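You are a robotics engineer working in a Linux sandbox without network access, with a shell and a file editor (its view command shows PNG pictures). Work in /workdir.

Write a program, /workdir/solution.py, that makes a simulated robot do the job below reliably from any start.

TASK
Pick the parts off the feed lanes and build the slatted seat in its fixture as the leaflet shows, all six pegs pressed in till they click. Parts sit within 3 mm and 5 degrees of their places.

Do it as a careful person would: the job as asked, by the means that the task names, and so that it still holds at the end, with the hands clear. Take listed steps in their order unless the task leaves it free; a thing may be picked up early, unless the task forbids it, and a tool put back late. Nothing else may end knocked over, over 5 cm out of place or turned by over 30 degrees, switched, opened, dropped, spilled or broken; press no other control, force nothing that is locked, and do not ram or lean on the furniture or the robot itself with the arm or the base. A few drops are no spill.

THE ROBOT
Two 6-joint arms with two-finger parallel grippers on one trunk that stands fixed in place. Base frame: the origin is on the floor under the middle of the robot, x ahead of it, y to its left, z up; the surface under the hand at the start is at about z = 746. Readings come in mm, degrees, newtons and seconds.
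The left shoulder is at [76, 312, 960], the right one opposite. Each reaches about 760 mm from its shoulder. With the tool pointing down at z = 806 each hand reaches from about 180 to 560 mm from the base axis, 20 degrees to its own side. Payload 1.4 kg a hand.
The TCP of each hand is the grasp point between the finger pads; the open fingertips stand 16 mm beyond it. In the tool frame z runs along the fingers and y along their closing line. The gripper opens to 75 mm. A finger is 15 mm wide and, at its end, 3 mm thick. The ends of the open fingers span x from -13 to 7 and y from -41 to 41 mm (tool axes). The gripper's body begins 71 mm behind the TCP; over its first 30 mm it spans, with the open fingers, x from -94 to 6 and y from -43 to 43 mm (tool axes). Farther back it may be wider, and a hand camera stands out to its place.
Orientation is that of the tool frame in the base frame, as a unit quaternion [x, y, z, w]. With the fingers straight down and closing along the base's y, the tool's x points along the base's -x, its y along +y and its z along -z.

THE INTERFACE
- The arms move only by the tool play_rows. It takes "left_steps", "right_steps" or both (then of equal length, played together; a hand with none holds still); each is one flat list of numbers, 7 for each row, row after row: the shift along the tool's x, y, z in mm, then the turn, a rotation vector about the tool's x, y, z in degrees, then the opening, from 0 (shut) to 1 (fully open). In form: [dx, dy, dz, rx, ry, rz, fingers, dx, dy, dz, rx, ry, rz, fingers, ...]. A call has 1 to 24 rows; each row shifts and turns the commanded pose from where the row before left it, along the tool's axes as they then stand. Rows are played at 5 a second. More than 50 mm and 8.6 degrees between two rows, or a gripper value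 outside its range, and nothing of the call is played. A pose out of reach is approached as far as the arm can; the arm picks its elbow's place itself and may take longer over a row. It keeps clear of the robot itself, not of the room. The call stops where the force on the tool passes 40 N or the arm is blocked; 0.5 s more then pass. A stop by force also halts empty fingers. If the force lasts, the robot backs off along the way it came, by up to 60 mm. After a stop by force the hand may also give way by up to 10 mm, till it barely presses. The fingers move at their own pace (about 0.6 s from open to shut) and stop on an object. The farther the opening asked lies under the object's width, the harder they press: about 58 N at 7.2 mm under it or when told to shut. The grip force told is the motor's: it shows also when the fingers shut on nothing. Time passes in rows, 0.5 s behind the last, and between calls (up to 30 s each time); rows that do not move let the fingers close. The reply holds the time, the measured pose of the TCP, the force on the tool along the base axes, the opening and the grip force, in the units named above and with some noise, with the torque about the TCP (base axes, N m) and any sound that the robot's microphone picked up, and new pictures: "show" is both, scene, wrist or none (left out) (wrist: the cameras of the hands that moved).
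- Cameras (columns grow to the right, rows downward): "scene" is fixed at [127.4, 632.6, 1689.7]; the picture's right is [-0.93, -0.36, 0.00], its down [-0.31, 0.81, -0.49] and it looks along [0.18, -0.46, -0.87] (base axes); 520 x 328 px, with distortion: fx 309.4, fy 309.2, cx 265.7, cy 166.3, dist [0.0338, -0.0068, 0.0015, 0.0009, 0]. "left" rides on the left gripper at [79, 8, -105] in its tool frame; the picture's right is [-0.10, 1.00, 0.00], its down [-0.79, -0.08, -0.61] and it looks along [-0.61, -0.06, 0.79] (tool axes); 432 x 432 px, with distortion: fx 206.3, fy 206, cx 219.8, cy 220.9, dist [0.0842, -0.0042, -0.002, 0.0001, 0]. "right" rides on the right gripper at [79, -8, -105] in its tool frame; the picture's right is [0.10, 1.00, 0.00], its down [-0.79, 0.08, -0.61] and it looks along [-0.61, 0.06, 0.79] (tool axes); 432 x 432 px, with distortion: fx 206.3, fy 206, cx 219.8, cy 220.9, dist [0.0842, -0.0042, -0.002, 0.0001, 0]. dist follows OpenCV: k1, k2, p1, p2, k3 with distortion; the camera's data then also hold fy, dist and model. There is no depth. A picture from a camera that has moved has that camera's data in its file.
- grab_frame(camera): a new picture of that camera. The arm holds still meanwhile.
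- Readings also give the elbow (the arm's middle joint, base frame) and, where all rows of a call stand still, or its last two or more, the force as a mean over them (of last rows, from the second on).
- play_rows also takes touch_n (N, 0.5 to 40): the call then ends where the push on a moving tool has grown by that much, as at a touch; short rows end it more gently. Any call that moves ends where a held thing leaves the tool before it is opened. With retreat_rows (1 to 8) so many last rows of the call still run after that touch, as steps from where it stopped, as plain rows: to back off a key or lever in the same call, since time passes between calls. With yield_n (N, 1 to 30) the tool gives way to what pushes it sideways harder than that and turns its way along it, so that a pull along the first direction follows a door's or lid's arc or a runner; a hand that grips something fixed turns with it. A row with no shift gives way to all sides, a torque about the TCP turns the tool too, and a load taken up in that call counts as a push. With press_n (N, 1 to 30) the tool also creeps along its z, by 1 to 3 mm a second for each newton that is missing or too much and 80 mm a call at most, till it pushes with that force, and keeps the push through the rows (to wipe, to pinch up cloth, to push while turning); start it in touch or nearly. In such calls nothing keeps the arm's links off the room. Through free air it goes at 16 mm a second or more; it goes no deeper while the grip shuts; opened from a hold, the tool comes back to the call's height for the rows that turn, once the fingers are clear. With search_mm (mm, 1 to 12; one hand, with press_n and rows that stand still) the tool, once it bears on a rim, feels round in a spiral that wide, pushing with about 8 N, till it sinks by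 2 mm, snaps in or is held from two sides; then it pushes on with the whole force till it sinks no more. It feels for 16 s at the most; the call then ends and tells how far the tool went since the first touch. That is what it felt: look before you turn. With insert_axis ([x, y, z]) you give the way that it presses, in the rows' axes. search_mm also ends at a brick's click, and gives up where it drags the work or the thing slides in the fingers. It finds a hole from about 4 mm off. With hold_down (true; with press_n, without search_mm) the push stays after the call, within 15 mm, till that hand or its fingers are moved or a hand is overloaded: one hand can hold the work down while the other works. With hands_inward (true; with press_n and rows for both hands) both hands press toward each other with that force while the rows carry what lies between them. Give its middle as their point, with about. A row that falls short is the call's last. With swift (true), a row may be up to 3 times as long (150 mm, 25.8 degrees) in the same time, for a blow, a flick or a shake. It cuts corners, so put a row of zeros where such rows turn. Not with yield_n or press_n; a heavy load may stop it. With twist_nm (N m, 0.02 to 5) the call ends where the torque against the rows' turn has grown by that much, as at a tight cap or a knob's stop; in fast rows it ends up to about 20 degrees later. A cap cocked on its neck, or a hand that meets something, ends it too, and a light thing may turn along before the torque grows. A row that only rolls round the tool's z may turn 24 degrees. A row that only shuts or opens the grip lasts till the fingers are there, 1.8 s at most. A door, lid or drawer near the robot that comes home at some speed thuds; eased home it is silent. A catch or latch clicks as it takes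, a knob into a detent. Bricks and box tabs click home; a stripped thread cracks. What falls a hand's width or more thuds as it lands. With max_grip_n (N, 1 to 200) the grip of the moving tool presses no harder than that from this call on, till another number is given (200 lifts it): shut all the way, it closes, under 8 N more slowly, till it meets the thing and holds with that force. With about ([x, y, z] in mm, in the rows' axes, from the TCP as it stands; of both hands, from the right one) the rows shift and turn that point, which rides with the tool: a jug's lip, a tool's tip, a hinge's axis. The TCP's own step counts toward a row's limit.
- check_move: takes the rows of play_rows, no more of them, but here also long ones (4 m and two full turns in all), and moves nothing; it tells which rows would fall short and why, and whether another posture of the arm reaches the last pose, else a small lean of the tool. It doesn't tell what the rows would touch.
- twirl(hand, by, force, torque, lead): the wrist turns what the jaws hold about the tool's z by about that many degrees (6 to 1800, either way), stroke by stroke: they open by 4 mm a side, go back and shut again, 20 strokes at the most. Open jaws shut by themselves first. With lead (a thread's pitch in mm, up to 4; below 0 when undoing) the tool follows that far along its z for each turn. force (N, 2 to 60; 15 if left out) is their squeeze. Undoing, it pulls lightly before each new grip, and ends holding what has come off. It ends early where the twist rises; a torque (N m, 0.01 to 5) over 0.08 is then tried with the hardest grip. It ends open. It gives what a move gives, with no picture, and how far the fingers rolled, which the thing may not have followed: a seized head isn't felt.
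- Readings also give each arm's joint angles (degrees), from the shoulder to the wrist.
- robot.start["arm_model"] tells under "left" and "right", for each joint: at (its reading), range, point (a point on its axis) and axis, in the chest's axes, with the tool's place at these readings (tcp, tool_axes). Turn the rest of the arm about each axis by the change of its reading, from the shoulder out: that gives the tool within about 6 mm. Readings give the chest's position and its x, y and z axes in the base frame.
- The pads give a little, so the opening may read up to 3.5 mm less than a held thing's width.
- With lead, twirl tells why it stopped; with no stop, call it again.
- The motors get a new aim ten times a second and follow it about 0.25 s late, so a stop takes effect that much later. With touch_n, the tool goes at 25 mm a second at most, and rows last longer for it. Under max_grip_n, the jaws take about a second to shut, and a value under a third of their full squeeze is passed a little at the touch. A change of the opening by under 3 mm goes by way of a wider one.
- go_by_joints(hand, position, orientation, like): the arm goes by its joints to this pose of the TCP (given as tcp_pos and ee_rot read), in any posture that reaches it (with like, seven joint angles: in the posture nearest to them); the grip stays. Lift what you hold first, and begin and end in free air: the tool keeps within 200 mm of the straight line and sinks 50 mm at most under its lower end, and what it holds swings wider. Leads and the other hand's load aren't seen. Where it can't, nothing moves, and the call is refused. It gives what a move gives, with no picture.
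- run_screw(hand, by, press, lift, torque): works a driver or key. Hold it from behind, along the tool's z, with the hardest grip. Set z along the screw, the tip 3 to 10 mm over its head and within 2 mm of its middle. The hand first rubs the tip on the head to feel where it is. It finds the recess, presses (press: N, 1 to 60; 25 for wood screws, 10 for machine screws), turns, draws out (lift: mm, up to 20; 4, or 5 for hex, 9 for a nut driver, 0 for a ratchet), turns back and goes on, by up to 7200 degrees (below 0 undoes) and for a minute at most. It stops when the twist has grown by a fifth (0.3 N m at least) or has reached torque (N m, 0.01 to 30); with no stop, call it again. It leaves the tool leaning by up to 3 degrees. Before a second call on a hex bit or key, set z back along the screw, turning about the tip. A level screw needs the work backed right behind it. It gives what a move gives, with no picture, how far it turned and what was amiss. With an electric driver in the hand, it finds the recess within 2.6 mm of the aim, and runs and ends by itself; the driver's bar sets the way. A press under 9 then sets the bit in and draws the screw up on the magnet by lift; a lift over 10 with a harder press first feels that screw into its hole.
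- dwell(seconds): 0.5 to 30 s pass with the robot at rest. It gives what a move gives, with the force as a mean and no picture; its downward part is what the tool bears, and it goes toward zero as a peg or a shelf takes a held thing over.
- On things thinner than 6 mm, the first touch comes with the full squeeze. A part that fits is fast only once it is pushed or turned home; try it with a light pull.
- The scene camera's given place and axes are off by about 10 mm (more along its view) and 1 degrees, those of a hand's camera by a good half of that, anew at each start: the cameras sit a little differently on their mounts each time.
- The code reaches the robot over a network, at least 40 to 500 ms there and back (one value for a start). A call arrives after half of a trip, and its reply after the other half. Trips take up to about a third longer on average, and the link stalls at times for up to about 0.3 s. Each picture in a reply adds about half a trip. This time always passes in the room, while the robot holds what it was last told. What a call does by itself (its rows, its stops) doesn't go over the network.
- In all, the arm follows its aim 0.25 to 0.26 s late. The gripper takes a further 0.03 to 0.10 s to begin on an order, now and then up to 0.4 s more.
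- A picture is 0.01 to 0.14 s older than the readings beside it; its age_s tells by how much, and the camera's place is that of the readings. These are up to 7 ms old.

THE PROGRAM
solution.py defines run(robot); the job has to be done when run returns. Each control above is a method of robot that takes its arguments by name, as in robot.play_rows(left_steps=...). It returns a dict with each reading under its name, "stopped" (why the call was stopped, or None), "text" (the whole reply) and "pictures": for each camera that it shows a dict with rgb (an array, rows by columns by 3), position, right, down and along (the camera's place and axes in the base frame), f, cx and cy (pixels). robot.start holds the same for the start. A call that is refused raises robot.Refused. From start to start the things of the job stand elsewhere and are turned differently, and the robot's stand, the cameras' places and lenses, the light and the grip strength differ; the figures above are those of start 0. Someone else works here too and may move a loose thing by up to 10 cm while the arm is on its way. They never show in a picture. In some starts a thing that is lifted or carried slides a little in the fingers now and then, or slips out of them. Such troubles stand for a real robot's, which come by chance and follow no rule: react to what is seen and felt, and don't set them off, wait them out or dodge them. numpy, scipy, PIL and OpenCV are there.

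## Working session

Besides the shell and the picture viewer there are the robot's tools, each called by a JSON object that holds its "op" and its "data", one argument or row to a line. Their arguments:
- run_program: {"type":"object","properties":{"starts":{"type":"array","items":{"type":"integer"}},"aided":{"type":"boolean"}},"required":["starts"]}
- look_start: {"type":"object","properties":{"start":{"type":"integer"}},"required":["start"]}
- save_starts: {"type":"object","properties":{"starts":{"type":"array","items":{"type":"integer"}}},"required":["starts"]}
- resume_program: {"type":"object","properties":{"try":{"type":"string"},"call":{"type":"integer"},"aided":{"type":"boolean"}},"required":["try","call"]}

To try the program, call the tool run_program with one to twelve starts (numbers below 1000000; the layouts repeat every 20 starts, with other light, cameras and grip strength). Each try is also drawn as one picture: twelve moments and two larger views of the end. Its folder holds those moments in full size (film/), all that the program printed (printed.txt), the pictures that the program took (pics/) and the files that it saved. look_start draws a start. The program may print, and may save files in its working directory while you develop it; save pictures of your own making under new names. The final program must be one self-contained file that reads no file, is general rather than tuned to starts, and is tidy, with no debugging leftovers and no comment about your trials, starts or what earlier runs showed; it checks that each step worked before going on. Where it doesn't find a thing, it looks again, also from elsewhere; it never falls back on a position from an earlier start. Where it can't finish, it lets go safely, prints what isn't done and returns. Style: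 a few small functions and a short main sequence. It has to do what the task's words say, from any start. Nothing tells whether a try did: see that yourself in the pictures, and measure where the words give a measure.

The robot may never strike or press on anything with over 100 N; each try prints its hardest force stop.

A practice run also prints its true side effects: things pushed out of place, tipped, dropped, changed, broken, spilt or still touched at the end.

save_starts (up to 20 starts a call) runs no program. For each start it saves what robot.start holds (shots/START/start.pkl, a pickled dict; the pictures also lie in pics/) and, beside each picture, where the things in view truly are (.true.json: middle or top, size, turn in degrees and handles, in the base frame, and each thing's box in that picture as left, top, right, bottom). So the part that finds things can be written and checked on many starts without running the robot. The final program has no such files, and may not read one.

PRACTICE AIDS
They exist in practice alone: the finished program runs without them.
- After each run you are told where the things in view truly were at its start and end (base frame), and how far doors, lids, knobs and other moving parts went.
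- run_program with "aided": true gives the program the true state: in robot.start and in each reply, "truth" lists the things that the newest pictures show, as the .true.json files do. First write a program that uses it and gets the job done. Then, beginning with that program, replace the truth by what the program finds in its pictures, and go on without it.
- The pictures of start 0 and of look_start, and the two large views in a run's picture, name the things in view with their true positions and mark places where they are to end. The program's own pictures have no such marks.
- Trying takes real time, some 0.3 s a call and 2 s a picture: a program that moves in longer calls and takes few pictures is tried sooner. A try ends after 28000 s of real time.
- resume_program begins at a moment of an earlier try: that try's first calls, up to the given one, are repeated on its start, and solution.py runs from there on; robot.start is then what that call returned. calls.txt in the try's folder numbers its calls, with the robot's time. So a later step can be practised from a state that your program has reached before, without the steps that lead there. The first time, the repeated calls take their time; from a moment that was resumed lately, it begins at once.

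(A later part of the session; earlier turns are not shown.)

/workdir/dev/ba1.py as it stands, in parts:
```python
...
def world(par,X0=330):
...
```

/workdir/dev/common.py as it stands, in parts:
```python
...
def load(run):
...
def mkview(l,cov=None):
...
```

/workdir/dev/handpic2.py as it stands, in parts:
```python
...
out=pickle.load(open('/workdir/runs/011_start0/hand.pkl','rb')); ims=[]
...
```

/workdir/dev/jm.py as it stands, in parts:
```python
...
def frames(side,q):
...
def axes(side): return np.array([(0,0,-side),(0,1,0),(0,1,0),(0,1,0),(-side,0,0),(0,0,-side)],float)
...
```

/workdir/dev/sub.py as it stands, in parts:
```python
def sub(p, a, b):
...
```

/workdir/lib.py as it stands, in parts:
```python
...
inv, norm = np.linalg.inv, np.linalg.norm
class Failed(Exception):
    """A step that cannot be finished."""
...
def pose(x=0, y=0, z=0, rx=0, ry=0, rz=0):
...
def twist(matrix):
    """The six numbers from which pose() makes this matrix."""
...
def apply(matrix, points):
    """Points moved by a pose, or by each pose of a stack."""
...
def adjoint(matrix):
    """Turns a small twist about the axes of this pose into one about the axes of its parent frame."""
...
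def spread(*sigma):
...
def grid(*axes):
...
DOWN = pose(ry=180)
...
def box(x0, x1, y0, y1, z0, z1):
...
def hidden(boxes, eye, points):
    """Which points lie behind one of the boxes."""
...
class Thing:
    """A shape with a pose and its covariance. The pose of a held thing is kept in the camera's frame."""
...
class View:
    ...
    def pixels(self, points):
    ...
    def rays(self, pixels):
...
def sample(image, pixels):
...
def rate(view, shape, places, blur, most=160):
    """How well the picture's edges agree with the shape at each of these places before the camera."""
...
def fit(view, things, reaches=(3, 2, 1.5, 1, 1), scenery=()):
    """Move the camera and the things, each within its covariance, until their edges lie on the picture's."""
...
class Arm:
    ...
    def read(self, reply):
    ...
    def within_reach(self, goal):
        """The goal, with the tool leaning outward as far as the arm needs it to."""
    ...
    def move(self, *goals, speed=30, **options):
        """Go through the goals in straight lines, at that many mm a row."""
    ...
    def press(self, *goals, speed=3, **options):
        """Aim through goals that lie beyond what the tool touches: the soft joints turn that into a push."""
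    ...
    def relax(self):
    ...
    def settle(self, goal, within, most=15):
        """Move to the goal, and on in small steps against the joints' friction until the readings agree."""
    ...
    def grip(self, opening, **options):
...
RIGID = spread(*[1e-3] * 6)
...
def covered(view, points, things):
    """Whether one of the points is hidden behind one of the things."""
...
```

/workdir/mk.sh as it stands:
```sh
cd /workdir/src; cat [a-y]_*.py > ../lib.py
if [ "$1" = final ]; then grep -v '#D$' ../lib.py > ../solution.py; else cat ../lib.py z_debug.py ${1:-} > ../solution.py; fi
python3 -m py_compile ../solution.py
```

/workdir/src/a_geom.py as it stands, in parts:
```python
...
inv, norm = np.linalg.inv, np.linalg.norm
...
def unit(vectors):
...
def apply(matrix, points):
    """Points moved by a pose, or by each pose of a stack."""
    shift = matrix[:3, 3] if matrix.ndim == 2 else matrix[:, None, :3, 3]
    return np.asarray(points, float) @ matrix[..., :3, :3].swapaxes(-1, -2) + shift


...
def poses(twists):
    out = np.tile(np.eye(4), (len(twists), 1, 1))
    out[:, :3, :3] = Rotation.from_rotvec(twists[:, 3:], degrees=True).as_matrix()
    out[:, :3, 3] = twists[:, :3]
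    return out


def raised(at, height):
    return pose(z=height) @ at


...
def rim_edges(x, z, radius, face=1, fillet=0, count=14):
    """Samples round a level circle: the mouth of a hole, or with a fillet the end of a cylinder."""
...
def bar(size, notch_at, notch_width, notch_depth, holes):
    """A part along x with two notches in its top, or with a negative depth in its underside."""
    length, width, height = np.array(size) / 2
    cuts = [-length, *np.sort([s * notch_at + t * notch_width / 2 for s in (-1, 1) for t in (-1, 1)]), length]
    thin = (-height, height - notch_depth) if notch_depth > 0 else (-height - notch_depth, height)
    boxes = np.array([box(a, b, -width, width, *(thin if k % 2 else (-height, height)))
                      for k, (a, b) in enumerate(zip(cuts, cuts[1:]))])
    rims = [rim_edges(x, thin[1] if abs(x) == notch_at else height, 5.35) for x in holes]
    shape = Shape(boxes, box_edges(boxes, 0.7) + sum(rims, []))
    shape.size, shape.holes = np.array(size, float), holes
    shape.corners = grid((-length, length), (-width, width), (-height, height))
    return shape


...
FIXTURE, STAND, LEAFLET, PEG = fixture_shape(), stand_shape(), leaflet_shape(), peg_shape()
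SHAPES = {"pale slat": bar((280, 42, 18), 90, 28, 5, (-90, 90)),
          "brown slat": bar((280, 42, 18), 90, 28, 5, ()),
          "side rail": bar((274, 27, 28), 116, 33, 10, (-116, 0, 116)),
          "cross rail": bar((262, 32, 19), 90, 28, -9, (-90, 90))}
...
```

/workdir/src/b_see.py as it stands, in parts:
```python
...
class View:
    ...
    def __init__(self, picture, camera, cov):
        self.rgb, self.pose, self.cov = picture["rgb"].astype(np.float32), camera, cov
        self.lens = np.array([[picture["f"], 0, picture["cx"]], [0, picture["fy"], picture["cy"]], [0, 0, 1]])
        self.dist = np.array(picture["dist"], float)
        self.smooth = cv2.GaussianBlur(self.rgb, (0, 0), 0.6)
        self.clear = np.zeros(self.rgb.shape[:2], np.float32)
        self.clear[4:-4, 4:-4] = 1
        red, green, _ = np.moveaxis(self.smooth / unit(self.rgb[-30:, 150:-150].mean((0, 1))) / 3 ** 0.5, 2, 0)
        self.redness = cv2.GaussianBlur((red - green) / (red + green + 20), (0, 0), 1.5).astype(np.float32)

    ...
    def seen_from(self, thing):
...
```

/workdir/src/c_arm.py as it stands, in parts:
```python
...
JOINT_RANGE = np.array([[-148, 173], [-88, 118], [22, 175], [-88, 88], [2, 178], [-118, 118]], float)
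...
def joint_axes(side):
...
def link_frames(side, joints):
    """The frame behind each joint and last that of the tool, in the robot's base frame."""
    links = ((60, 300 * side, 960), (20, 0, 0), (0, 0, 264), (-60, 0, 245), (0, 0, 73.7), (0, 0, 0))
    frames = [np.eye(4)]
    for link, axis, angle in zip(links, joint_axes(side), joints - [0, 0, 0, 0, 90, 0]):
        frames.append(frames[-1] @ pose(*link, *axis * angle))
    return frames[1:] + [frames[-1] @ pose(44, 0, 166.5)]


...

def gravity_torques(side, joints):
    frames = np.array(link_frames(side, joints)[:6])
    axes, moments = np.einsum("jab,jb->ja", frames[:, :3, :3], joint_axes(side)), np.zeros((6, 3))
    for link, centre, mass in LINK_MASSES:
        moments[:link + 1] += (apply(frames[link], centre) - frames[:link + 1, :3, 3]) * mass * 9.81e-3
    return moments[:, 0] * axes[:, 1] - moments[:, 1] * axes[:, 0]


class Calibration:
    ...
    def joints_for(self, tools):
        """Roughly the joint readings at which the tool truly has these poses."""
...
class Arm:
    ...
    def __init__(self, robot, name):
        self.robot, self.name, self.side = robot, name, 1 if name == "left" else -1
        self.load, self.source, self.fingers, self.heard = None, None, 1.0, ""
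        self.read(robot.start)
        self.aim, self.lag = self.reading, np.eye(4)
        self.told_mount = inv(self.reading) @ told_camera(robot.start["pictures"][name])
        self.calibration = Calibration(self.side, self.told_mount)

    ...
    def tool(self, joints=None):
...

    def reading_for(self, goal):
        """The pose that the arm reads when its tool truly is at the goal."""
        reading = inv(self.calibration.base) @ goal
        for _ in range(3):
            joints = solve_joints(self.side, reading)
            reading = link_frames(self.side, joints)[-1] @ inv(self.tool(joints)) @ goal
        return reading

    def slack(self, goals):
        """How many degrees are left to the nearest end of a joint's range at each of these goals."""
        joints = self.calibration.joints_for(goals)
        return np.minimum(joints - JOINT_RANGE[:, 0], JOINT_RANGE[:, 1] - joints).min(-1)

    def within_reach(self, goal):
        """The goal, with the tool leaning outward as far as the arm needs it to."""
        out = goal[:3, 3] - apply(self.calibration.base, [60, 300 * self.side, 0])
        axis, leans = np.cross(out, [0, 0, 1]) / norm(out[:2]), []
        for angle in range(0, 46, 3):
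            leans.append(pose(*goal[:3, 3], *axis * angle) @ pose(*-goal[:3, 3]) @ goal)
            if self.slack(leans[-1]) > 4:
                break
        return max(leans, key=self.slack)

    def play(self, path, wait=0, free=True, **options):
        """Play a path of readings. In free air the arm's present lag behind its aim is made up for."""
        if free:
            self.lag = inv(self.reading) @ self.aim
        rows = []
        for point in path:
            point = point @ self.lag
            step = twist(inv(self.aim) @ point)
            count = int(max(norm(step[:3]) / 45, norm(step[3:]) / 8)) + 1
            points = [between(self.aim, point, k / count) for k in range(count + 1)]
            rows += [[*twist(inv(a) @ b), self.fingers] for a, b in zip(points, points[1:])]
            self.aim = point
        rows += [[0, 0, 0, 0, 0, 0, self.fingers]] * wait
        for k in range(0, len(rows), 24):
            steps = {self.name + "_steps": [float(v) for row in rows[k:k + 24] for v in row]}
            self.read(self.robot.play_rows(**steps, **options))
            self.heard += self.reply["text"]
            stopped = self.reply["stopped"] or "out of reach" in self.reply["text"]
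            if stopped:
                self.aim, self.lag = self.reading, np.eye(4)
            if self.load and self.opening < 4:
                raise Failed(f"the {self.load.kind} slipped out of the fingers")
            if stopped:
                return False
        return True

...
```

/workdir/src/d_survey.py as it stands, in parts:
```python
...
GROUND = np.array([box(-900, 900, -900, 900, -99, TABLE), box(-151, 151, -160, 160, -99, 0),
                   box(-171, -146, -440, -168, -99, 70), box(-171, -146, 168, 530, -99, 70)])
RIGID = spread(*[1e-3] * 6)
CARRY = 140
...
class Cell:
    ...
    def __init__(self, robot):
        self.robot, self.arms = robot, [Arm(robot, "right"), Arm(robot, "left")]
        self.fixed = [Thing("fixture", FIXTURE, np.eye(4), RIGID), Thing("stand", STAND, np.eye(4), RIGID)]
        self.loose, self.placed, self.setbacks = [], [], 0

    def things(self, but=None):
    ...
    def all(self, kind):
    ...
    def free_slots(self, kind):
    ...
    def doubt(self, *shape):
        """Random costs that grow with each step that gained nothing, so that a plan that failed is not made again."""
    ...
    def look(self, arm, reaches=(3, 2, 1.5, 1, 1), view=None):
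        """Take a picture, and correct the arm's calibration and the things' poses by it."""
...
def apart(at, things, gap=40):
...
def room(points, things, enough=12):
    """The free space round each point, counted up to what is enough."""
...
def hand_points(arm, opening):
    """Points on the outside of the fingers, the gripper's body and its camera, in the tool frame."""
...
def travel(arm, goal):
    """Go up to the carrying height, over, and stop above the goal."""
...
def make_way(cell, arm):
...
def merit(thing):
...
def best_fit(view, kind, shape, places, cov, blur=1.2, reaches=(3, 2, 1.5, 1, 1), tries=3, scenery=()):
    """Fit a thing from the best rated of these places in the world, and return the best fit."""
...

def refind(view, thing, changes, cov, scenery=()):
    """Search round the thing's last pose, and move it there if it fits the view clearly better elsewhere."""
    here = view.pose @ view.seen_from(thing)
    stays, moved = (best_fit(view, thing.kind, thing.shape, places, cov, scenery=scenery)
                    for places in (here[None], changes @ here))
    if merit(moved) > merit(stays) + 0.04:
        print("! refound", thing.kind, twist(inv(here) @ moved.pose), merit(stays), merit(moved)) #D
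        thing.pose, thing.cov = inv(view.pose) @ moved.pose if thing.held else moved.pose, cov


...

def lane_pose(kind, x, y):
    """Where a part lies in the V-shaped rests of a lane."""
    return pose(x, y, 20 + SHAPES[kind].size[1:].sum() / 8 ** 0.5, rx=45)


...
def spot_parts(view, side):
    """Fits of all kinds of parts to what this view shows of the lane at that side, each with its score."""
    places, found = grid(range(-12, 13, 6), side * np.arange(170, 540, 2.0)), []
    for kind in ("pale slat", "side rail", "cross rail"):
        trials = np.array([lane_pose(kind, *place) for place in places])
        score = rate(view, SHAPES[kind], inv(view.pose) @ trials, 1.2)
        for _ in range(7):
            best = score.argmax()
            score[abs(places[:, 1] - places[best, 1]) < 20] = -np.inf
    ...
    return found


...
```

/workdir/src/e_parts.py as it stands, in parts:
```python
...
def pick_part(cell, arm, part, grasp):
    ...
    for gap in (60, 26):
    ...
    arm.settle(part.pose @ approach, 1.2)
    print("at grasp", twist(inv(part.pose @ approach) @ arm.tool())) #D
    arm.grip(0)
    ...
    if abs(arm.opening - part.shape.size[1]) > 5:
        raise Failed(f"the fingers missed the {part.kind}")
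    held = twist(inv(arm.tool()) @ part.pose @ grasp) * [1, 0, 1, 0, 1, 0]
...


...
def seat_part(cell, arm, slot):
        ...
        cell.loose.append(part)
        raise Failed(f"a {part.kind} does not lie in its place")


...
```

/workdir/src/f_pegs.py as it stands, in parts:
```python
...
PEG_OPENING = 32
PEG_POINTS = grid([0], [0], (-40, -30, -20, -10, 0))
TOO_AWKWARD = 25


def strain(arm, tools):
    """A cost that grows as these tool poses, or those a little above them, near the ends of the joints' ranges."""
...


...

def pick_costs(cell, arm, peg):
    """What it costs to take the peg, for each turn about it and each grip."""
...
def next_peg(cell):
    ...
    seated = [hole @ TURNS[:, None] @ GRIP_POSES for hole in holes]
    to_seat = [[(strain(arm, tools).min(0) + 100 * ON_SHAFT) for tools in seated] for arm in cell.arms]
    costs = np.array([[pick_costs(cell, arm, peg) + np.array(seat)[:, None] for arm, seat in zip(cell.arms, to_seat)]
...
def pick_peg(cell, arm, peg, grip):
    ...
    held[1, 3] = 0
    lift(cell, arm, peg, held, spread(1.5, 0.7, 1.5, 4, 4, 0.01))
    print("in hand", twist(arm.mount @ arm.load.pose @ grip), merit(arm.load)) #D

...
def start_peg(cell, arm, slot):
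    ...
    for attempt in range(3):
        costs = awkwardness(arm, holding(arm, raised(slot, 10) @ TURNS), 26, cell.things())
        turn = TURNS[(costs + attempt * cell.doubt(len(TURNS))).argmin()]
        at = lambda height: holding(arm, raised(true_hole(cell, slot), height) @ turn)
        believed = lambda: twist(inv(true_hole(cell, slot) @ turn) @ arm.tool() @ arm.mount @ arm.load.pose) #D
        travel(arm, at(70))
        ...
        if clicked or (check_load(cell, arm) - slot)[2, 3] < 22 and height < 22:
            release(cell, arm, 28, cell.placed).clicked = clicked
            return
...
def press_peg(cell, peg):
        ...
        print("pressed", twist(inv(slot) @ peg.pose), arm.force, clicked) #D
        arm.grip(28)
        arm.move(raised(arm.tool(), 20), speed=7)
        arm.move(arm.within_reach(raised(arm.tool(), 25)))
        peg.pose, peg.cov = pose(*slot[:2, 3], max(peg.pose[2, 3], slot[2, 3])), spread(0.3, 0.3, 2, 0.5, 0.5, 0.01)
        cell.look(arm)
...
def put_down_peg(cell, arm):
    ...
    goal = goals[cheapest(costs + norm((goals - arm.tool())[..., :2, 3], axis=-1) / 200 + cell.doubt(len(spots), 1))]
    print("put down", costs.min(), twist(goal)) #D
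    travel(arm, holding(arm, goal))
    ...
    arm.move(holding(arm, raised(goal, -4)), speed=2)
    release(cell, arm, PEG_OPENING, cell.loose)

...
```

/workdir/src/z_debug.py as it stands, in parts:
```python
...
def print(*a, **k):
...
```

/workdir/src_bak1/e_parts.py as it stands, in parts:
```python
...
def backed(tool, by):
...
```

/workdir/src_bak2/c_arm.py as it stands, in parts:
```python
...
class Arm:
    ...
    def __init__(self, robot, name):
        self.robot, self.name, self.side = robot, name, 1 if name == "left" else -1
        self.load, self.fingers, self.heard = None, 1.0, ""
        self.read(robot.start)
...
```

View /workdir/v/a.png

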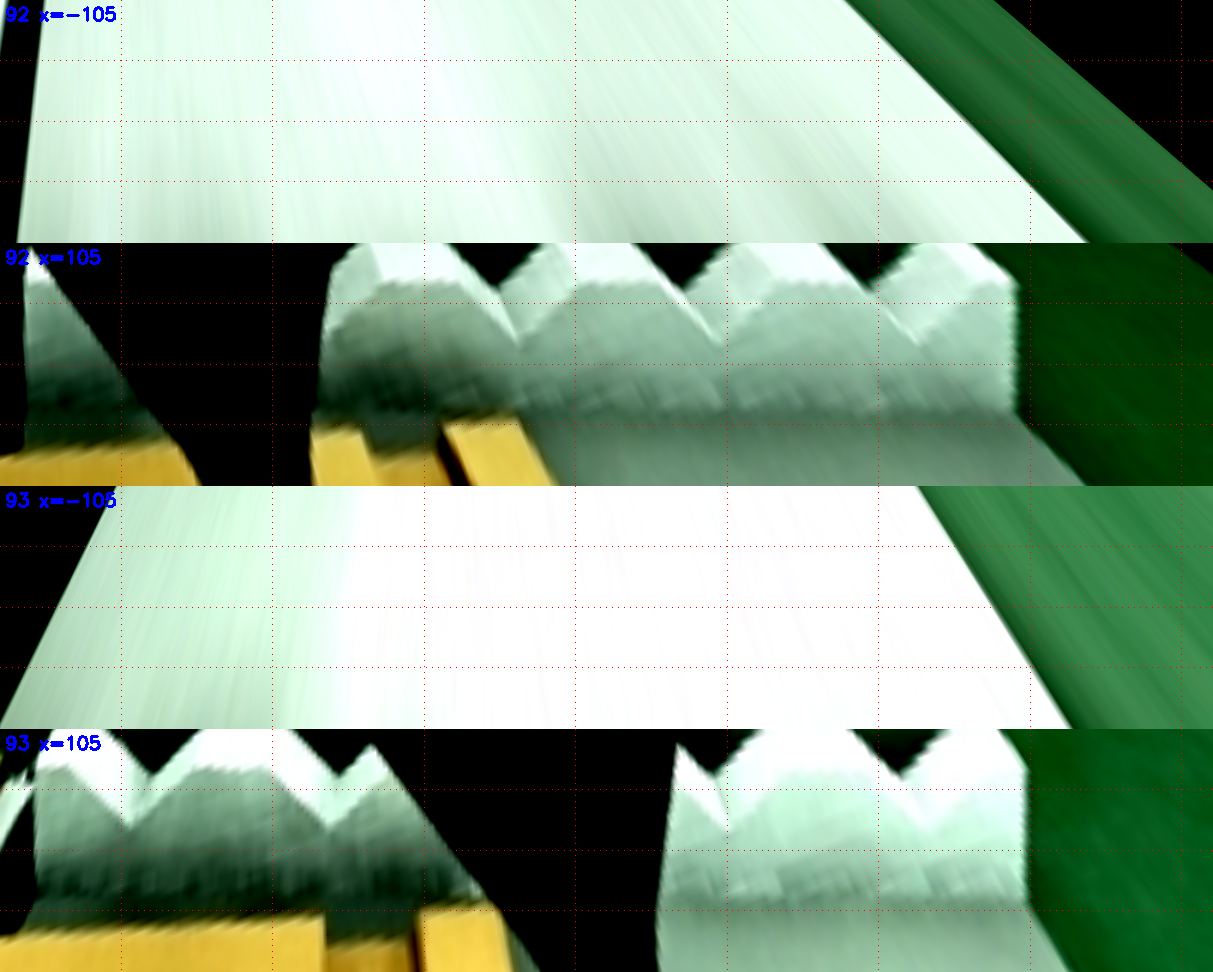

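```bash
cd /workdir/dev; cat sub.py; cat > body3.py <<'E'
from body import *
from scipy.optimize import least_squares
np.set_printoptions(suppress=True,linewidth=200,precision=1)
S=[d for d in D if d[1]>135]
T=np.array([pose(x,y,z)@R for n,x,y,z,R,g,sh in S])
def gap(v):
    P=apply(T,np.vstack([grid((3,-91),(-58,58),[-57]),grid([-90],(-v[2],v[2]),[-136]),[[94,0,-126]],grid([0],(-41,41),[v[3]])]))
    return np.maximum(P[...,0]-v[0],P[...,2]-v[1]).min(1)
r=least_squares(gap,[170,874,36,2],loss='soft_l1',f_scale=2); print(r.x, np.percentile(r.fun,[1,5,25,50,75,95,99]))
E
python3 body3.py; grep -h "would meet" ../runs/028_*/trace.txt | sed 's/.*short by//' | cut -c1-30 | sort | uniq -c | sort -rn | head -5
```

```text
def sub(p, a, b):
    p='/workdir/src/'+p; s=open(p).read(); assert s.count(a)==1, (p, a, s.count(a)); open(p,'w').write(s.replace(a,b))
[170.1 877.4  35.3  -1.7] [-7.8 -4.7 -1.3 -0.   1.2  8.3 16.3]
     31  3.0 mm and 0.0 degrees)
      8  3.0 mm and 1.0 degrees)
      7  5.0 mm and 0.0 degrees)
      6  6.0 mm and 0.0 degrees)
      4  6.0 mm and 1.0 degrees)
```

```bash
cd /workdir/dev; cat > ed1.py <<'E'
from sub import sub
sub('a_geom.py','''matrix[:, None, :3, 3]
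''','''matrix[..., None, :3, 3]
''')
sub('a_geom.py','''    out = np.tile(np.eye(4), (len(twists), 1, 1))
    out[:, :3, :3] = Rotation.from_rotvec(twists[:, 3:], degrees=True).as_matrix()
    out[:, :3, 3] = twists[:, :3]
''','''    out = np.tile(np.eye(4), twists.shape[:-1] + (1, 1))
    out[..., :3, :3].flat = Rotation.from_rotvec(twists[..., 3:].reshape(-1, 3), degrees=True).as_matrix()
    out[..., :3, 3] = twists[..., :3]
''')
sub('a_geom.py','''def raised(at, height):''','''def about(point, turns):
    """Turns about the world's axes, made about this point instead of the origin."""
    return pose(*point) @ turns @ pose(*-point)


def raised(at, height):''')
sub('a_geom.py','''    rims = [rim_edges(x, thin[1] if abs(x) == notch_at else height, 5.35) for x in holes]
''','''    rims = [rim_edges(x, z, 5.35, face) for x in holes
            for z, face in zip(thin if abs(x) == notch_at else (-height, height), (-1, 1))]
''')
sub('c_arm.py','''    frames = [np.eye(4)]
    for link, axis, angle in zip(links, joint_axes(side), joints - [0, 0, 0, 0, 90, 0]):
        frames.append(frames[-1] @ pose(*link, *axis * angle))
    return frames[1:] + [frames[-1] @ pose(44, 0, 166.5)]
''','''    turns = joint_axes(side) * (joints - [0, 0, 0, 0, 90, 0])[..., None]
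    steps = poses(np.concatenate([np.broadcast_to(links, turns.shape), turns], -1))
    return list(itertools.accumulate([*np.moveaxis(steps, -3, 0), pose(44, 0, 166.5)], np.matmul))
''')
sub('c_arm.py','''def gravity_torques(''','''def trunk_gap(readings, opening):
    """How far the hand keeps from the space round the arms' platform, which the robot does not let it enter."""
    sides = [(x, max(opening / 2 + 20.5, 36), -57) for x in (3, -91)] + [(-90, 36, -136), (0, opening / 2 + 3.5, 0)]
    points = apply(readings, [*sides, *np.multiply(sides, [1, -1, 1]), (94, 0, -126)])
    return np.maximum(points[..., 0] - 170, points[..., 2] - 877).min(-1)


def gravity_torques(''')
sub('c_arm.py','''self.load, self.source, self.fingers, self.heard = None, None, 1.0, ""''','''self.load, self.fingers, self.heard = None, 1.0, ""''')
sub('c_arm.py','''    def slack(self, goals):
        """How many degrees are left to the nearest end of a joint's range at each of these goals."""
        joints = self.calibration.joints_for(goals)
        return np.minimum(joints - JOINT_RANGE[:, 0], JOINT_RANGE[:, 1] - joints).min(-1)
''','''    def slack(self, goals, opening=None):
        """The degrees left to the end of a joint's range at each goal, or with an opening the mm to the trunk if less."""
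        joints = self.calibration.joints_for(goals)
        slack = np.minimum(joints - JOINT_RANGE[:, 0], JOINT_RANGE[:, 1] - joints).min(-1)
        return np.minimum(slack, trunk_gap(link_frames(self.side, joints)[-1], opening)) if opening else slack
''')
sub('c_arm.py','''            leans.append(pose(*goal[:3, 3], *axis * angle) @ pose(*-goal[:3, 3]) @ goal)
''','''            leans.append(about(goal[:3, 3], pose(0, 0, 0, *axis * angle)) @ goal)
''')
sub('c_arm.py','''    def play(self, path, wait=0, free=True, **options):''','''    def off_trunk(self, aim):
        """The aim, with the hand leaning away from the trunk as far as it has to."""
        leans = about(aim[:3, 3], poses(grid(*[[0]] * 4, range(16), [0]))) @ aim
        return leans[np.minimum(trunk_gap(leans, max(self.opening, 75 * self.fingers)), 3).argmax()]

    def play(self, path, wait=0, free=True, **options):''')
sub('c_arm.py','''            point = point @ self.lag
''','''            point = self.off_trunk(point @ self.lag)
''')
sub('c_arm.py','''    def reading_for(self, goal):''','''    def held(self):
        """The pose of the load in the tool's frame."""
        return self.mount @ self.load.pose

    def carried(self):
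        """The pose of the load in the world."""
        return self.tool() @ self.held()

    def holding(self, at):
        """The tool pose that puts the load at this pose."""
        return at @ inv(self.held())

    def reading_for(self, goal):''')
E
python3 ed1.py; cd ..; cat > dev/wood.py <<'E'
from common import *
import collections
R=collections.defaultdict(list)
for s in (40,44,47,48,51,52,53,55,56,57,58,59):
    L=load(f'028_start{s}')
    for l in L[8:120:3]:
        v=mkview(l)
        r,g,b=np.moveaxis(v.smooth/unit(v.rgb[-30:,150:-150].mean((0,1)))/3**.5,2,0)
        w=((r-b)/(r+b+20)).astype('f4')
        ths=[Thing(k,{**SHAPES,'fixture':FIXTURE,'peg':PEG,'stand':STAND,'leaflet':LEAFLET}[k],v.pose@p if h else p,RIGID) for k,p,h,sup in l['things']]
        def put(name,P,ths):
            px=v.pixels(P); ok=(sample(v.clear,px[None])[0]>.9)&np.array([not covered(v,p[None],ths) for p in P])
            if ok.sum()>2: R[name].append(np.median(np.c_[sample(w,px[None])[0][ok],sample(v.redness,px[None])[0][ok]],axis=0))
        for t in ths:
            if t.kind in SHAPES: put(t.kind,apply(t.pose,[[x,0,t.shape.size[2]/2+.5] for x in (-60,-40,-20,20,40,60)]),ths)
        if l['n']>=18:
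            put('table',grid((180,190),range(-330,330,60),[-10]),ths)
            put('lane',grid((-60,0,60),(175,-175,505),[-4]),ths)
            put('bars',grid((-100,-50,0,50,100),(-146,146),[9]),ths)
for k,v in R.items(): print(k,len(v),*np.percentile(v,[0,1,5,50,95,99,100],axis=0).T)
E
sh mk.sh; cd dev; python3 wood.py
```

```text
cross rail 165 [-0.    0.01  0.15  0.21  0.24  0.24  0.26] [-0.04  0.01  0.05  0.07  0.08  0.09  0.09]
pale slat 461 [-0.05  0.04  0.05  0.12  0.15  0.17  0.24] [-0.06  0.02  0.03  0.04  0.05  0.06  0.08]
brown slat 260 [0.03 0.04 0.13 0.23 0.3  0.31 0.31] [0.   0.01 0.08 0.14 0.17 0.17 0.18]
table 228 [-0.07 -0.06 -0.06 -0.04 -0.01  0.02  0.18] [-0.14 -0.13 -0.13 -0.11 -0.07 -0.04  0.07]
bars 118 [-0.02 -0.02 -0.02  0.01  0.03  0.04  0.06] [-0.01 -0.01 -0.01  0.01  0.03  0.04  0.05]
side rail 171 [-0.02  0.07  0.11  0.16  0.19  0.2   0.23] [-0.01  0.04  0.05  0.06  0.07  0.08  0.12]
lane 99 [-0.06 -0.06 -0.04 -0.01  0.17  0.18  0.18] [-0.11 -0.1  -0.09 -0.02  0.06  0.07  0.07]
```

```bash
cd /workdir/src; cp -r ../src ../src_bak5; git mv 2>/dev/null; mv f_pegs.py g_pegs.py; rm e_parts.py
cat > e_hold.py <<'E'


# ---------------------------------------------------------------- taking and holding

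TOO_AWKWARD = 25
SLIDES = poses(grid(range(-12, 13, 3), [0], range(-9, 10, 3), [0], range(-15, 16, 3), [0]))


def strain(arm, tools, opening):
    """A cost that grows as these tool poses, or those a little above them, near the arm's limits."""
    slack = np.minimum(arm.slack(tools, opening), arm.slack(raised(tools, 35)))
    return 10 * np.exp(-np.maximum(slack, -9) / 3)


def awkwardness(arm, tools, opening, things):
    """The strain at each of these tool poses, plus a cost that grows as the hand nears one of the things."""
    cost, hand = strain(arm, tools, opening), hand_points(arm, opening)
    reached = cost < 30
    for chunk in np.array_split(np.argwhere(reached), reached.sum() // 300 + 1):
        index = tuple(chunk.T)
        cost[index] += 18 * np.exp(-np.maximum(room(apply(tools[index], hand), things).min(1), -5) / 2.1)
    return np.where(reached, cost, 200)


def cheapest(costs):
    return np.unravel_index(costs.argmin(), costs.shape)


def in_grip(arm, *sigma):
    """The covariance of the load, from its spreads along and about the tool's axes."""
    back = adjoint(inv(arm.held()))
    return back @ spread(*sigma) @ back.T


def check_load(cell, arm):
    """Look, and return where the held thing is. It may have slid in the fingers."""
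    view, load = arm.view(), arm.load
    load.cov = load.cov + in_grip(arm, 0.4, 0.1, 0.4, 0.7, 0.5, 0.2)
    tool = view.pose @ inv(arm.mount)
    refind(view, load, tool @ SLIDES @ arm.held(), in_grip(arm, 2, 0.5, 2, 3, 2, 1), cell.things())
    return cell.look(arm, view=view).pose @ load.pose


def lift(cell, arm, thing, held, sigma):
    """Lift the thing that the fingers have shut on, and see how it lies in them."""
    cell.loose.remove(thing)
    arm.load = Thing(thing.kind, thing.shape, inv(arm.mount) @ held, RIGID, True)
    arm.load.cov = in_grip(arm, *sigma)
    arm.move(raised(arm.tool(), 15), speed=6)
    arm.move(arm.within_reach(raised(arm.tool(), 70)))
    check_load(cell, arm)


def release(arm, things, height):
    """Open the fingers, add what they held to these things, and lift the hand that high off it."""
    thing, arm.load = Thing(arm.load.kind, arm.load.shape, arm.carried(), spread(1, 1, 2, 2, 1.5, 0.5)), None
    things.append(thing)
    back_off(arm, height)
    return thing


def back_off(arm, height):
    arm.grip(arm.opening + 10)
    arm.move(backed(arm.tool(), 20), speed=7)
    arm.move(arm.within_reach(raised(arm.tool(), height - 20)))
E
cat > f_parts.py <<'E'


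# ---------------------------------------------------------------- slats and rails

GRASPS = grid((0, 90, -90, 180), (0, 180), (38, 0, -38), (0, 10, -10, 20, -20, 35, -35), (0, 5, -5, 10, -10))
FROM_TOP = GRASPS[:, 0] == 0
GRASP_COSTS = abs(GRASPS - [0, 0, 38, 0, 0]) @ [1 / 15, 0, 1 / 30, 1 / 8, 0] + (GRASPS[:, 4] / 7) ** 2
ASIDES = poses(grid([0], (0, 3, -3), *[[0]] * 4))
JOLTS = poses(grid((-3, 0, 3), range(-6, 7, 3), range(-8, 21, 4), (-6, 0, 6), (-4, -2, 0, 2, 4), [0]))
JOLTED = spread(2, 1.5, 2, 3, 1, 0.7)
SEATED = spread(0.4, 0.4, 0.3, 0.3, 0.1, 0.15)


def grasps_of(shape):
    """The tool's poses in a part's frame: on each of its faces, either way round, shifted along, pitched and rolled."""
    return np.array([pose(rx=face) @ pose(rz=turn) @ pose(-offset, 0, shape.size[1 if face % 180 else 2] / 2 + 1.5)
                     @ DOWN @ pose(ry=pitch) @ backed(pose(z=8, rx=roll), 8) for face, turn, offset, pitch, roll in GRASPS])


def width_in(shape, grasp):
    return shape.size[abs(grasp[:3, 1]).argmax()]


def pick_costs_of(cell, arm, part, grasps):
    """What it costs to take the part with each of these grasps, with the open fingers shifted aside if that helps."""
    tools, costs = part.pose @ grasps[:, None] @ ASIDES, np.zeros(len(grasps))
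    for width in part.shape.size[1:]:
        these = [width_in(part.shape, grasp) == width for grasp in grasps]
        costs[these] = awkwardness(arm, tools[these], width + 14, cell.things()).min(1)
    return costs


def seat_costs(cell, arm, tools, width):
    """What it costs to work a part into its slot at each of these tool poses, which needs some play all round."""
    play = np.minimum(arm.slack(tools, width), 18)
    return awkwardness(arm, tools, width + 10, cell.fixed + cell.placed) + 0.3 * (18 - play)


def next_part(cell, kind):
    """Share out the loose parts of this kind to the free slots. Returns the first job: cost, arm, part, grasp, slot."""
    parts, grasps = cell.all(kind), grasps_of(SHAPES[kind])[FROM_TOP]
    slots = np.array([[slot, slot @ pose(rz=180)] for slot in cell.free_slots(kind)])
    picks = np.array([[pick_costs_of(cell, arm, part, grasps) for arm in cell.arms] for part in parts])
    seats = np.stack([seat_costs(cell, arm, slots[:, :, None] @ grasps, SHAPES[kind].size[1]) for arm in cell.arms], 2)
    costs = picks[:, None, None] + seats + GRASP_COSTS[FROM_TOP] + cell.doubt(2, len(grasps))
    least = costs.min((2, 3, 4))
    part, slot = min(zip(*linear_sum_assignment(least)), key=lambda job: (in_lane(parts[job[0]]), least[job]))
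    way, arm, grasp = cheapest(costs[part, slot])
    print("plan", least[linear_sum_assignment(least)], cell.arms[arm].name, twist(parts[part].pose), twist(slots[slot, way])[[0, 1, 5]], GRASPS[FROM_TOP][grasp], picks[part, arm, grasp].round(1)) #D
    return least[part, slot], cell.arms[arm], parts[part], grasps[grasp], slots[slot, way]


def ease_in(cell, arm, tool, opening):
    """Shift the tool aside a little, so that the open fingers pass between the part and its neighbours."""
    shifts = grid([0], range(-5, 6), *[[0]] * 4)
    free = room(apply(tool @ poses(shifts), hand_points(arm, opening)), cell.things(), 5).min(1)
    return tool @ pose(*shifts[np.argmax(free - abs(shifts[:, 1]) / 10)])


def look_at_part(cell, arm, part):
    """Look at a part from near by, and make sure that it still lies as it was seen."""
    before, part.cov = part.pose, part.cov + spread(1, 1, 1, 0.5, 0.2, 0.2)
    view = cell.look(arm)
    if merit(part) < 0.7 or not in_lane(part):
        refind(view, part, np.vstack([part.pose @ JOLTS, part.pose @ FACES]), JOLTED, cell.things(part))
        cell.look(arm)
    if merit(part) < 0.4 or norm(twist(inv(before) @ part.pose)) > 30:
        raise Failed(f"a {part.kind} no longer lies as it was seen")


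def pick_part(cell, arm, part, grasp):
    width = width_in(part.shape, grasp)
    make_way(cell, arm)
    arm.fingers = (width + 14) / 75
    if norm(twist(inv(arm.tool()) @ backed(part.pose @ grasp, 70))) > 50:
        travel(arm, backed(part.pose @ grasp, 50))
    for gap in (60, 26):
        arm.settle(arm.within_reach(backed(part.pose @ grasp, gap)), 2.5)
        look_at_part(cell, arm, part)
    tool = ease_in(cell, arm, part.pose @ grasp, width + 14)
    arm.settle(backed(tool, 20), 1)
    arm.move(backed(tool, 8), speed=6)
    arm.settle(tool, 1.2, most=5)
    print("at grasp", twist(inv(tool) @ arm.tool())) #D
    arm.grip(0)
    print("opening", arm.opening) #D
    if abs(arm.opening - width) > 5:
        raise Failed(f"the fingers missed the {part.kind}")
    held = twist(inv(arm.tool()) @ part.pose @ grasp) * [1, 0, 1, 0, 1, 0]
    lift(cell, arm, part, pose(*held) @ inv(grasp), (1, 0.5, 1, 2.5, 0.7, 0.7))
    print("in hand", twist(arm.held() @ grasp)) #D


def under_grip(arm, at):
    """The frame of a part at this pose, moved along it to where the fingers hold it."""
    return at @ pose(inv(arm.held())[0, 3])


def seat_miss(arm, slot):
    return twist(inv(under_grip(arm, slot)) @ under_grip(arm, arm.carried()))


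def bear_down(arm, slot, axis=0, push=0):
    """Press the held part down and toward the middle of its slot, or along one axis that far past the middle."""
    aim = seat_miss(arm, slot) * [-0.7, -0.7, 1, 0, 0, -0.7] - [0, 0, 14, 0, 0, 0]
    aim[axis] = push or aim[axis]
    frame = under_grip(arm, slot)
    arm.press(arm.holding(frame @ pose(*aim) @ inv(frame) @ slot), speed=4)
    print("  bear", axis, push, seat_miss(arm, slot), arm.force) #D
    return seat_miss(arm, slot)


def stroke(arm, slot, axis, past):
    """Slide the held part along an axis, till it is so far past the middle of its slot. False if it meets a stop."""
    for push in (6, 13, 20):
        miss = bear_down(arm, slot, axis, past + push * np.sign(past))
        if miss[axis] / past > 1 or miss[2] < 0.5:
            return True
    return False


def work_in(arm, slot):
    """Slide the held part to and fro over its slot, till it has dropped in or meets stops on all sides."""
    first, stops = int(arm.load.kind != "side rail"), 0
    for k in range(12):
        axis, miss = (first + k // 2) % 2, seat_miss(arm, slot)
        if miss[2] < 0.5 or stops == 4:
            break
        way = -way if k % 2 else -np.sign(miss[axis])
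        stops = 0 if stroke(arm, slot, axis, way * (2 + k / 4)) else stops + 1
    arm.relax()


def set_on(cell, arm, slot):
    """Bring the held part over its slot, looking twice, and lower it onto the slot's rim."""
    rim = 19 if arm.load.kind == "cross rail" else 10
    aside = -1.5 * np.sign(slot[0, 3]) * (arm.load.kind == "pale slat")
    at = lambda height: arm.holding(pose(aside, 0, height) @ slot)
    for height in (50, 30):
        arm.settle(arm.within_reach(at(height)), 2)
        check_load(cell, arm)
    arm.move(at(rim + 9))
    arm.settle(at(rim + 4), 1)
    print("hover", seat_miss(arm, slot)) #D
    if _variant(cell): return _search(arm, slot) #D
    arm.press(at(rim - 12))
    print("down", seat_miss(arm, slot), arm.force) #D


def seat_part(cell, arm, slot):
    """Work the held part into its slot, let go of it, and see that it lies there."""
    for _ in range(3):
        set_on(cell, arm, slot)
        work_in(arm, slot)
        print("relaxed", seat_miss(arm, slot), arm.force) #D
        if seat_miss(arm, slot)[2] < 3 or twist(inv(slot) @ check_load(cell, arm))[2] < 3:
            break
        print("retry", arm.load.kind, twist(slot)[:2]) #D
        arm.move(raised(arm.tool(), 30), speed=6)
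    else:
        raise Failed(f"a {arm.load.kind} does not go into its place")
    part = release(arm, cell.placed, 90)
    view = cell.look(arm)
    print("seen", twist(inv(slot) @ part.pose), merit(part)) #D
    part.pose, part.cov = slot, SEATED
    refind(view, part, slot @ JOLTS, JOLTED, cell.things(part))
    print("placed", part.kind, twist(inv(slot) @ part.pose), merit(part), _true(cell, part)) #D
    if abs(apply(part.pose, part.shape.corners) - apply(slot, part.shape.corners)).max() > 3.5:
        cell.placed.remove(part)
        cell.loose.append(part)
        raise Failed(f"a {part.kind} does not lie in its place")


def put_down_part(cell, arm):
    """Lay the held part into free rests of a lane, with its top as far up as the hand can turn it."""
    shape, grasps = arm.load.shape, grasps_of(arm.load.shape)[(GRASPS[:, 2:] == [38, 0, 0]).all(1)]
    goals = np.array([lane_pose(shape, 0, y, roll) @ pose(rz=turn)
                      for y in cell.rests for roll in (45, -45, 135, -135) for turn in (0, 180)])
    goals = goals[[apart(goal, cell.loose) for goal in goals]]
    later = [awkwardness(other, goals[:, None] @ grasps, shape.size[1] + 14, cell.things()) for other in cell.arms]
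    costs = (awkwardness(arm, arm.holding(goals), arm.opening + 10, cell.things()) + cell.doubt(len(goals))
             + np.min(np.add(later, np.repeat([0, 20, 20, 40], 2)), axis=(0, 2)) + norm(goals - arm.carried(), axis=(1, 2)) / 200)
    goal = goals[costs.argmin()]
    print("put down", costs.min(), twist(goal)) #D
    travel(arm, arm.holding(goal))
    arm.settle(arm.within_reach(arm.holding(raised(goal, 55))), 2)
    check_load(cell, arm)
    arm.settle(arm.holding(raised(goal, 20)), 1.5)
    arm.move(arm.holding(raised(goal, -6)), speed=4)
    part = release(arm, cell.loose, 70)
    look_at_part(cell, arm, part)


def move_part(cell, part):
    """Take a part that cannot be brought into its slot as it lies, and lay it down a better way."""
    grasps = grasps_of(part.shape)
    costs = np.array([pick_costs_of(cell, arm, part, grasps) + GRASP_COSTS for arm in cell.arms]) + cell.doubt(2, len(grasps))
    arm, grasp = cheapest(costs)
    print("move part", costs.min(), arm, GRASPS[grasp]) #D
    if costs.min() > 3 * TOO_AWKWARD:
        raise Failed(f"a {part.kind} lies where the hands cannot take it")
    pick_part(cell, cell.arms[arm], part, grasps[grasp])
    put_down_part(cell, cell.arms[arm])


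def fit_part(cell, kind):
    cost, arm, part, grasp, slot = next_part(cell, kind)
    if cost > 2 * TOO_AWKWARD:
        return move_part(cell, part)
    pick_part(cell, arm, part, grasp)
    _trouble(cell, arm, slot) #D
    travel(arm, arm.holding(slot))
    seat_part(cell, arm, slot)
E
cd ../dev; cat > ed2.py <<'E'
from sub import sub
import re
p='/workdir/src/g_pegs.py'; s=open(p).read()
a=s.index('def strain('); b=s.index('def pick_costs(')
s=s[:a]+s[b:]
s=s.replace('TOO_AWKWARD = 25\n','')
s=s.replace('holding(arm, ','arm.holding(').replace('arm.tool() @ arm.mount @ arm.load.pose','arm.carried()').replace('arm.mount @ arm.load.pose','arm.held()')
s=s.replace('strain(arm, tools).min(0)','strain(arm, tools, PEG_OPENING).min(0)')
s=s.replace('spread(1.5, 0.7, 1.5, 4, 4, 0.01))','(1, 0.5, 1, 3, 3, 1))')
s=s.replace('release(cell, arm, 28, cell.placed)','release(arm, cell.placed, 45)').replace('release(cell, arm, PEG_OPENING, cell.loose)','release(arm, cell.loose, 45)')
s=s.replace('''        arm.grip(28)
        arm.move(raised(arm.tool(), 20), speed=7)
        arm.move(arm.within_reach(raised(arm.tool(), 25)))
''','''        back_off(arm, 45)
''')
open(p,'w').write(s)
sub('d_survey.py','''                   box(-171, -146, -440, -168, -99, 70), box(-171, -146, 168, 530, -99, 70)])
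''','''                   *(box(x0, x1, *lane, -99, top) for lane in ((-440, -168), (168, 510))
                     for x0, x1, top in ((-171, -146, 70), (-126, -111, 40), (111, 126, 40), (-146, 146, -4)))])
FACES = poses(grid(*[[0]] * 3, (0, 90, 180, 270), [0], [0]))
''')
sub('d_survey.py','''self.loose, self.placed, self.setbacks = [], [], 0''','''self.loose, self.placed, self.rests, self.setbacks = [], [], [], 0''')
sub('d_survey.py','''def refind(view, thing, changes, cov, scenery=()):
    """Search round the thing's last pose, and move it there if it fits the view clearly better elsewhere."""
    here = view.pose @ view.seen_from(thing)
    stays, moved = (best_fit(view, thing.kind, thing.shape, places, cov, scenery=scenery)
                    for places in (here[None], changes @ here))
    if merit(moved) > merit(stays) + 0.04:
        print("! refound", thing.kind, twist(inv(here) @ moved.pose), merit(stays), merit(moved)) #D
''','''def refind(view, thing, places, cov, scenery):
    """Move the thing to one of these places, if it fits the view clearly better there than where it is."""
    here = view.pose @ view.seen_from(thing)
    stays = best_fit(view, thing.kind, thing.shape, here[None], thing.cov, scenery=scenery)
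    moved = best_fit(view, thing.kind, thing.shape, places, cov, scenery=scenery)
    print("  refind", thing.kind, twist(inv(here) @ moved.pose), round(merit(stays), 2), round(merit(moved), 2), "JUMP" * int(merit(moved) > merit(stays) + 0.13)) #D
    if merit(moved) > merit(stays) + 0.13:
''')
sub('d_survey.py','''def lane_pose(kind, x, y):
    """Where a part lies in the V-shaped rests of a lane."""
    return pose(x, y, 20 + SHAPES[kind].size[1:].sum() / 8 ** 0.5, rx=45)
''','''def lowest_edge(shape, at):
    corners = apply(at, shape.corners)
    return corners[np.argsort(corners[:, 2])[:2]]


def lane_pose(shape, x, y, roll=45):
    """Where a part lies in V-shaped rests whose bottom is at that y."""
    return pose(*[x, y, 20] - lowest_edge(shape, pose(rx=roll)).mean(0), rx=roll)


def in_lane(part):
    """Whether the part lies top up in the rests of a lane."""
    ends = lowest_edge(part.shape, part.pose)
    return abs(ends[:, 2] - 20).max() < 6 and np.ptp(ends[:, 1]) < 15 and abs(part.pose[2, 2] - 0.7) < 0.15
''')
sub('d_survey.py','''lane_pose(kind, *place)''','''lane_pose(SHAPES[kind], *place)''')
sub('b_see.py','''        red, green, _ = np.moveaxis(''','''        red, green, blue = np.moveaxis(''')
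sub('b_see.py','''.astype(np.float32)

    def project(''','''.astype(np.float32)
        self.wooden = cv2.blur((red - blue) / (red + blue + 20), (3, 3)) > 0.06

    def project(''')
E
python3 ed2.py; cd ..; sh mk.sh
```

```text
(no output)
```

```bash
cd /workdir/dev; cat > stray_lib.py <<'E'
from common import *
import time
def stray_wood(view, things):
    """A map of the view: 1 for wood that the things do not account for, a little for their own, -1 for all else."""
    votes = np.where(view.wooden, 1, -1) * view.clear
    pixels = np.argwhere(votes > 0)
    eye, ends = view.pose[:3, 3], view.pose[:3, 3] + 900 * view.rays(pixels[:, ::-1])
    for thing in things:
        if thing.kind not in ("fixture", "stand"):
            boxes, back = thing.shape.boxes + [[-2], [2]], inv(thing.pose)
            votes[tuple(pixels[hidden(boxes, apply(back, eye), apply(back, ends))].T)] = 0.25
    return votes.astype(np.float32)


def wood_votes(maps, points):
    return sum(sample(votes, view.pixels(points)) for view, votes in maps)


def stray_places(shape, maps, things, rng):
    """Poses of a part that run through the places where the views agree on stray wood."""
    spots = grid(range(-200, 300, 8), range(-480, 560, 8), range(0, 90, 10)).reshape(-1, 9, 3)
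    votes = wood_votes(maps, spots).ravel()
    spots = spots.reshape(-1, 3)[np.argsort(-votes)[:3000]]
    spots = spots[room(spots, things) > 4][:600]
    count = 60000
    places = poses(np.c_[rng.choice(spots, count), np.zeros((count, 2)), rng.uniform(0, 180, count)])
    return places @ poses(rng.normal(size=(count, 6)) * [0, 0, 0, 0, 9, 0]) @ poses(rng.uniform(-1, 1, (count, 6)) * [120, 0, 0, 180, 0, 0])


def spot_stray(kind, views, things, dbg=None):
    shape, rng = SHAPES[kind], np.random.default_rng(0)
    t0=time.time()
    maps = [(view, stray_wood(view, things)) for view in views]
    places = stray_places(shape, maps, things, rng)
    axis = grid(np.linspace(-0.45, 0.45, 8), [0], [0]) * shape.size
    body = grid(np.linspace(-0.47, 0.47, 10), (-0.35, 0.35), (-0.3, 0.3)) * shape.size
    t1=time.time()
    places = places[np.argsort(-wood_votes(maps, apply(places, axis)).mean(1))[:3000]]
    maps = sorted(maps, key=lambda m: -sample(m[0].clear, m[0].pixels(apply(places[:300], axis))).mean() / norm(m[0].pose[:3, 3] - places[:300, :3, 3].mean(0)))[:4]
    t2=time.time()
    for size, blur in ((4, 3), (3, 3), (2, 2), (1.5, 2), (1, 1.5), (0, 1.2)):
        points = apply(places, body)
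        free = room(points, things)
        a=wood_votes(maps, points).mean(1); b=0.5*np.minimum(free,0).mean(1) - 0.03*np.maximum(free.min(1) - 5, 0)
        c=sum(rate(view, shape, inv(view.pose) @ places, blur, 40) for view, _ in maps)
        score = a + b + c
        order=np.argsort(-score)
        if dbg: k=order[0]; print('   ',dbg(places[k]),a[k].round(2),b[k].round(2),c[k].round(2))
        places = np.tile(places[order[:30]], (40, 1, 1))
        places = places @ poses(size * rng.normal(size=(1200, 6)) * [3, 0.7, 0.7, 3, 0.5, 0.4]) @ rng.choice(FACES, 1200, p=[.55,.15,.15,.15])
    t3=time.time()
    fits=[]
    for place in places[0] @ FACES:
        part = Thing(kind, shape, place, spread(6, 3, 3, 6, 1.5, 1))
        for view,_ in maps*2:
            keep=view.pose,view.cov; view.cov=RIGID
            fit(view,[part],scenery=things); view.pose,view.cov=keep
            part.cov=part.cov+spread(.5,.5,.5,1,.2,.2)
        for view,_ in maps: pass
        ms=[]
        for view,_ in maps:
            f=best_fit(view,kind,shape,part.pose[None],spread(.7,.7,.7,1,.3,.3),reaches=(1.5,1),scenery=things); ms.append((f.support,f.samples))
        ms=np.array(ms); part.support=np.average(ms[:,0],weights=ms[:,1]+1e-6); part.samples=ms[:,1].sum()
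        fits.append(part)
    if dbg: print('    faces',[round(merit(f),2) for f in fits],'t',np.diff([t0,t1,t2,t3,time.time()]).round(1))
    return max(fits,key=merit)
E
cat > stray.py <<'E'
from stray_lib import *
SH={**SHAPES,'fixture':FIXTURE,'peg':PEG,'stand':STAND,'leaflet':LEAFLET}
X0=lambda s:430 if s%20 in (7,9,11,12,14,15,19) else 380 if s%20 in(1,13) else 330
def desc(p): return f"c={p[:3,3].round(1)} yaw={np.degrees(np.arctan2(p[1,0],p[0,0]))%180:.1f} pitch={np.degrees(np.arcsin(p[2,0])):.1f} tilt={np.degrees(np.arccos(p[2,2])):.0f}"
def case(s,n0,kind):
    L={l['n']:l for l in load(f'028_start{s}')}
    things=[Thing(k,SH[k],p,RIGID) for k,p,h,_ in L[n0-1]['things'] if not h]
    views=[mkview(L[n]) for n in range(n0,n0+10)]
    return L,things,views
if __name__=='__main__':
  for s,n0,kind in ((56,35,'pale slat'),(47,87,'cross rail'),(59,49,'pale slat')):
    L,things,views=case(s,n0,kind)
    print(s); p=spot_stray(kind,views,things,desc); print(desc(p.pose),merit(p))
E
python3 stray.py
```

```text
56Traceback (most recent call last):
  File "/workdir/dev/stray.py", line 13, in <module>
    print(s); p=spot_stray(kind,views,things,desc); print(desc(p.pose),merit(p))
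                ~~~~~~~~~~^^^^^^^^^^^^^^^^^^^^^^^^
  File "/workdir/dev/stray_lib.py", line 38, in spot_stray
    places = places[np.argsort(-wood_votes(maps, apply(places, axis)).mean(1))[:3000]]
                                ~~~~~~~~~~^^^^^^^^^^^^^^^^^^^^^^^^^^^
  File "/workdir/dev/stray_lib.py", line 16, in wood_votes
    return sum(sample(votes, view.pixels(points)) for view, votes in maps)
  File "/workdir/dev/stray_lib.py", line 16, in <genexpr>
    return sum(sample(votes, view.pixels(points)) for view, votes in maps)
               ~~~~~~^^^^^^^^^^^^^^^^^^^^^^^^^^^^
  File "/workdir/lib.py", line 283, in sample
    out = cv2.remap(image, flat[..., 0], flat[..., 1], cv2.INTER_LINEAR)
cv2.error: OpenCV(4.12.0) /io/opencv/modules/imgproc/src/imgwarp.cpp:1713: error: (-215:Assertion failed) dst.cols < SHRT_MAX && dst.rows < SHRT_MAX && src.cols < SHRT_MAX && src.rows < SHRT_MAX in function 'remap'
```

```bash
cd /workdir/dev; sed -i 's/count = 60000/count = 30000/' stray_lib.py; python3 stray.py
```

```text
56
    c=[-17.7 219.2  60.8] yaw=10.4 pitch=-0.4 tilt=110 1.87 -0.02 3.04
    c=[-19.8 224.   50.7] yaw=7.9 pitch=4.5 tilt=5 1.78 -0.26 5.88
    c=[-18.9 222.9  53.4] yaw=7.8 pitch=1.2 tilt=14 1.74 -0.16 5.85
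    c=[-18.  224.2  49.7] yaw=8.2 pitch=2.9 tilt=19 1.8 -0.17 7.48
    c=[-18.1 224.2  48.8] yaw=8.6 pitch=3.3 tilt=21 1.81 -0.18 7.91
    c=[-18.5 224.2  50.3] yaw=9.1 pitch=2.5 tilt=23 1.79 -0.18 7.73
    faces [np.float64(0.5), np.float64(0.81), np.float64(0.46), np.float64(0.93)] t [3.6 0.2 2.8 0.9]
c=[-18.1 224.3  50.1] yaw=8.7 pitch=2.8 tilt=24 0.934824657819455
47
    c=[ 62.9 201.8  10.4] yaw=80.0 pitch=-3.6 tilt=176 1.99 -0.25 3.52
    c=[ 55.9 199.2  27.9] yaw=79.2 pitch=-8.9 tilt=18 2.02 -0.03 3.58
    c=[ 58.8 197.3  23. ] yaw=80.4 pitch=-8.1 tilt=157 2.07 -0.03 4.59
    c=[ 55.3 199.1  25.4] yaw=79.5 pitch=-8.6 tilt=164 2.06 -0.04 4.55
    c=[ 55.1 201.1  29.5] yaw=78.8 pitch=-9.5 tilt=164 2.04 0.0 4.87
    c=[ 54.5 200.   29.8] yaw=78.8 pitch=-9.4 tilt=165 2.01 0.0 5.01
    faces [np.float64(0.45), np.float64(0.78), np.float64(0.59), np.float64(0.91)] t [1.3 0.1 2.7 0.9]
c=[ 53.5 201.5  31.6] yaw=78.4 pitch=-10.7 tilt=169 0.9113348687251022
59
    c=[-0.5 -2.  31.8] yaw=84.1 pitch=-8.2 tilt=48 2.28 -0.01 6.34
    c=[ 7.9  4.3 15.6] yaw=88.2 pitch=0.5 tilt=139 2.33 0.0 6.97
    c=[-1.4 32.6 26.2] yaw=93.8 pitch=8.7 tilt=171 1.75 0.0 7.89
    c=[ 7.2 18.  12.6] yaw=91.5 pitch=4.2 tilt=175 2.1 -0.07 8.34
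    c=[ 4.9 16.8 14. ] yaw=91.0 pitch=2.7 tilt=176 2.1 -0.01 8.09
    c=[ 7.5 15.  11.2] yaw=91.5 pitch=3.4 tilt=169 2.16 -0.12 8.03
    faces [np.float64(0.64), np.float64(0.64), np.float64(0.7), np.float64(0.73)] t [2.4 0.2 3.3 0.9]
c=[ 7.2 14.7 10.6] yaw=90.8 pitch=3.4 tilt=162 0.7266273736625957
```

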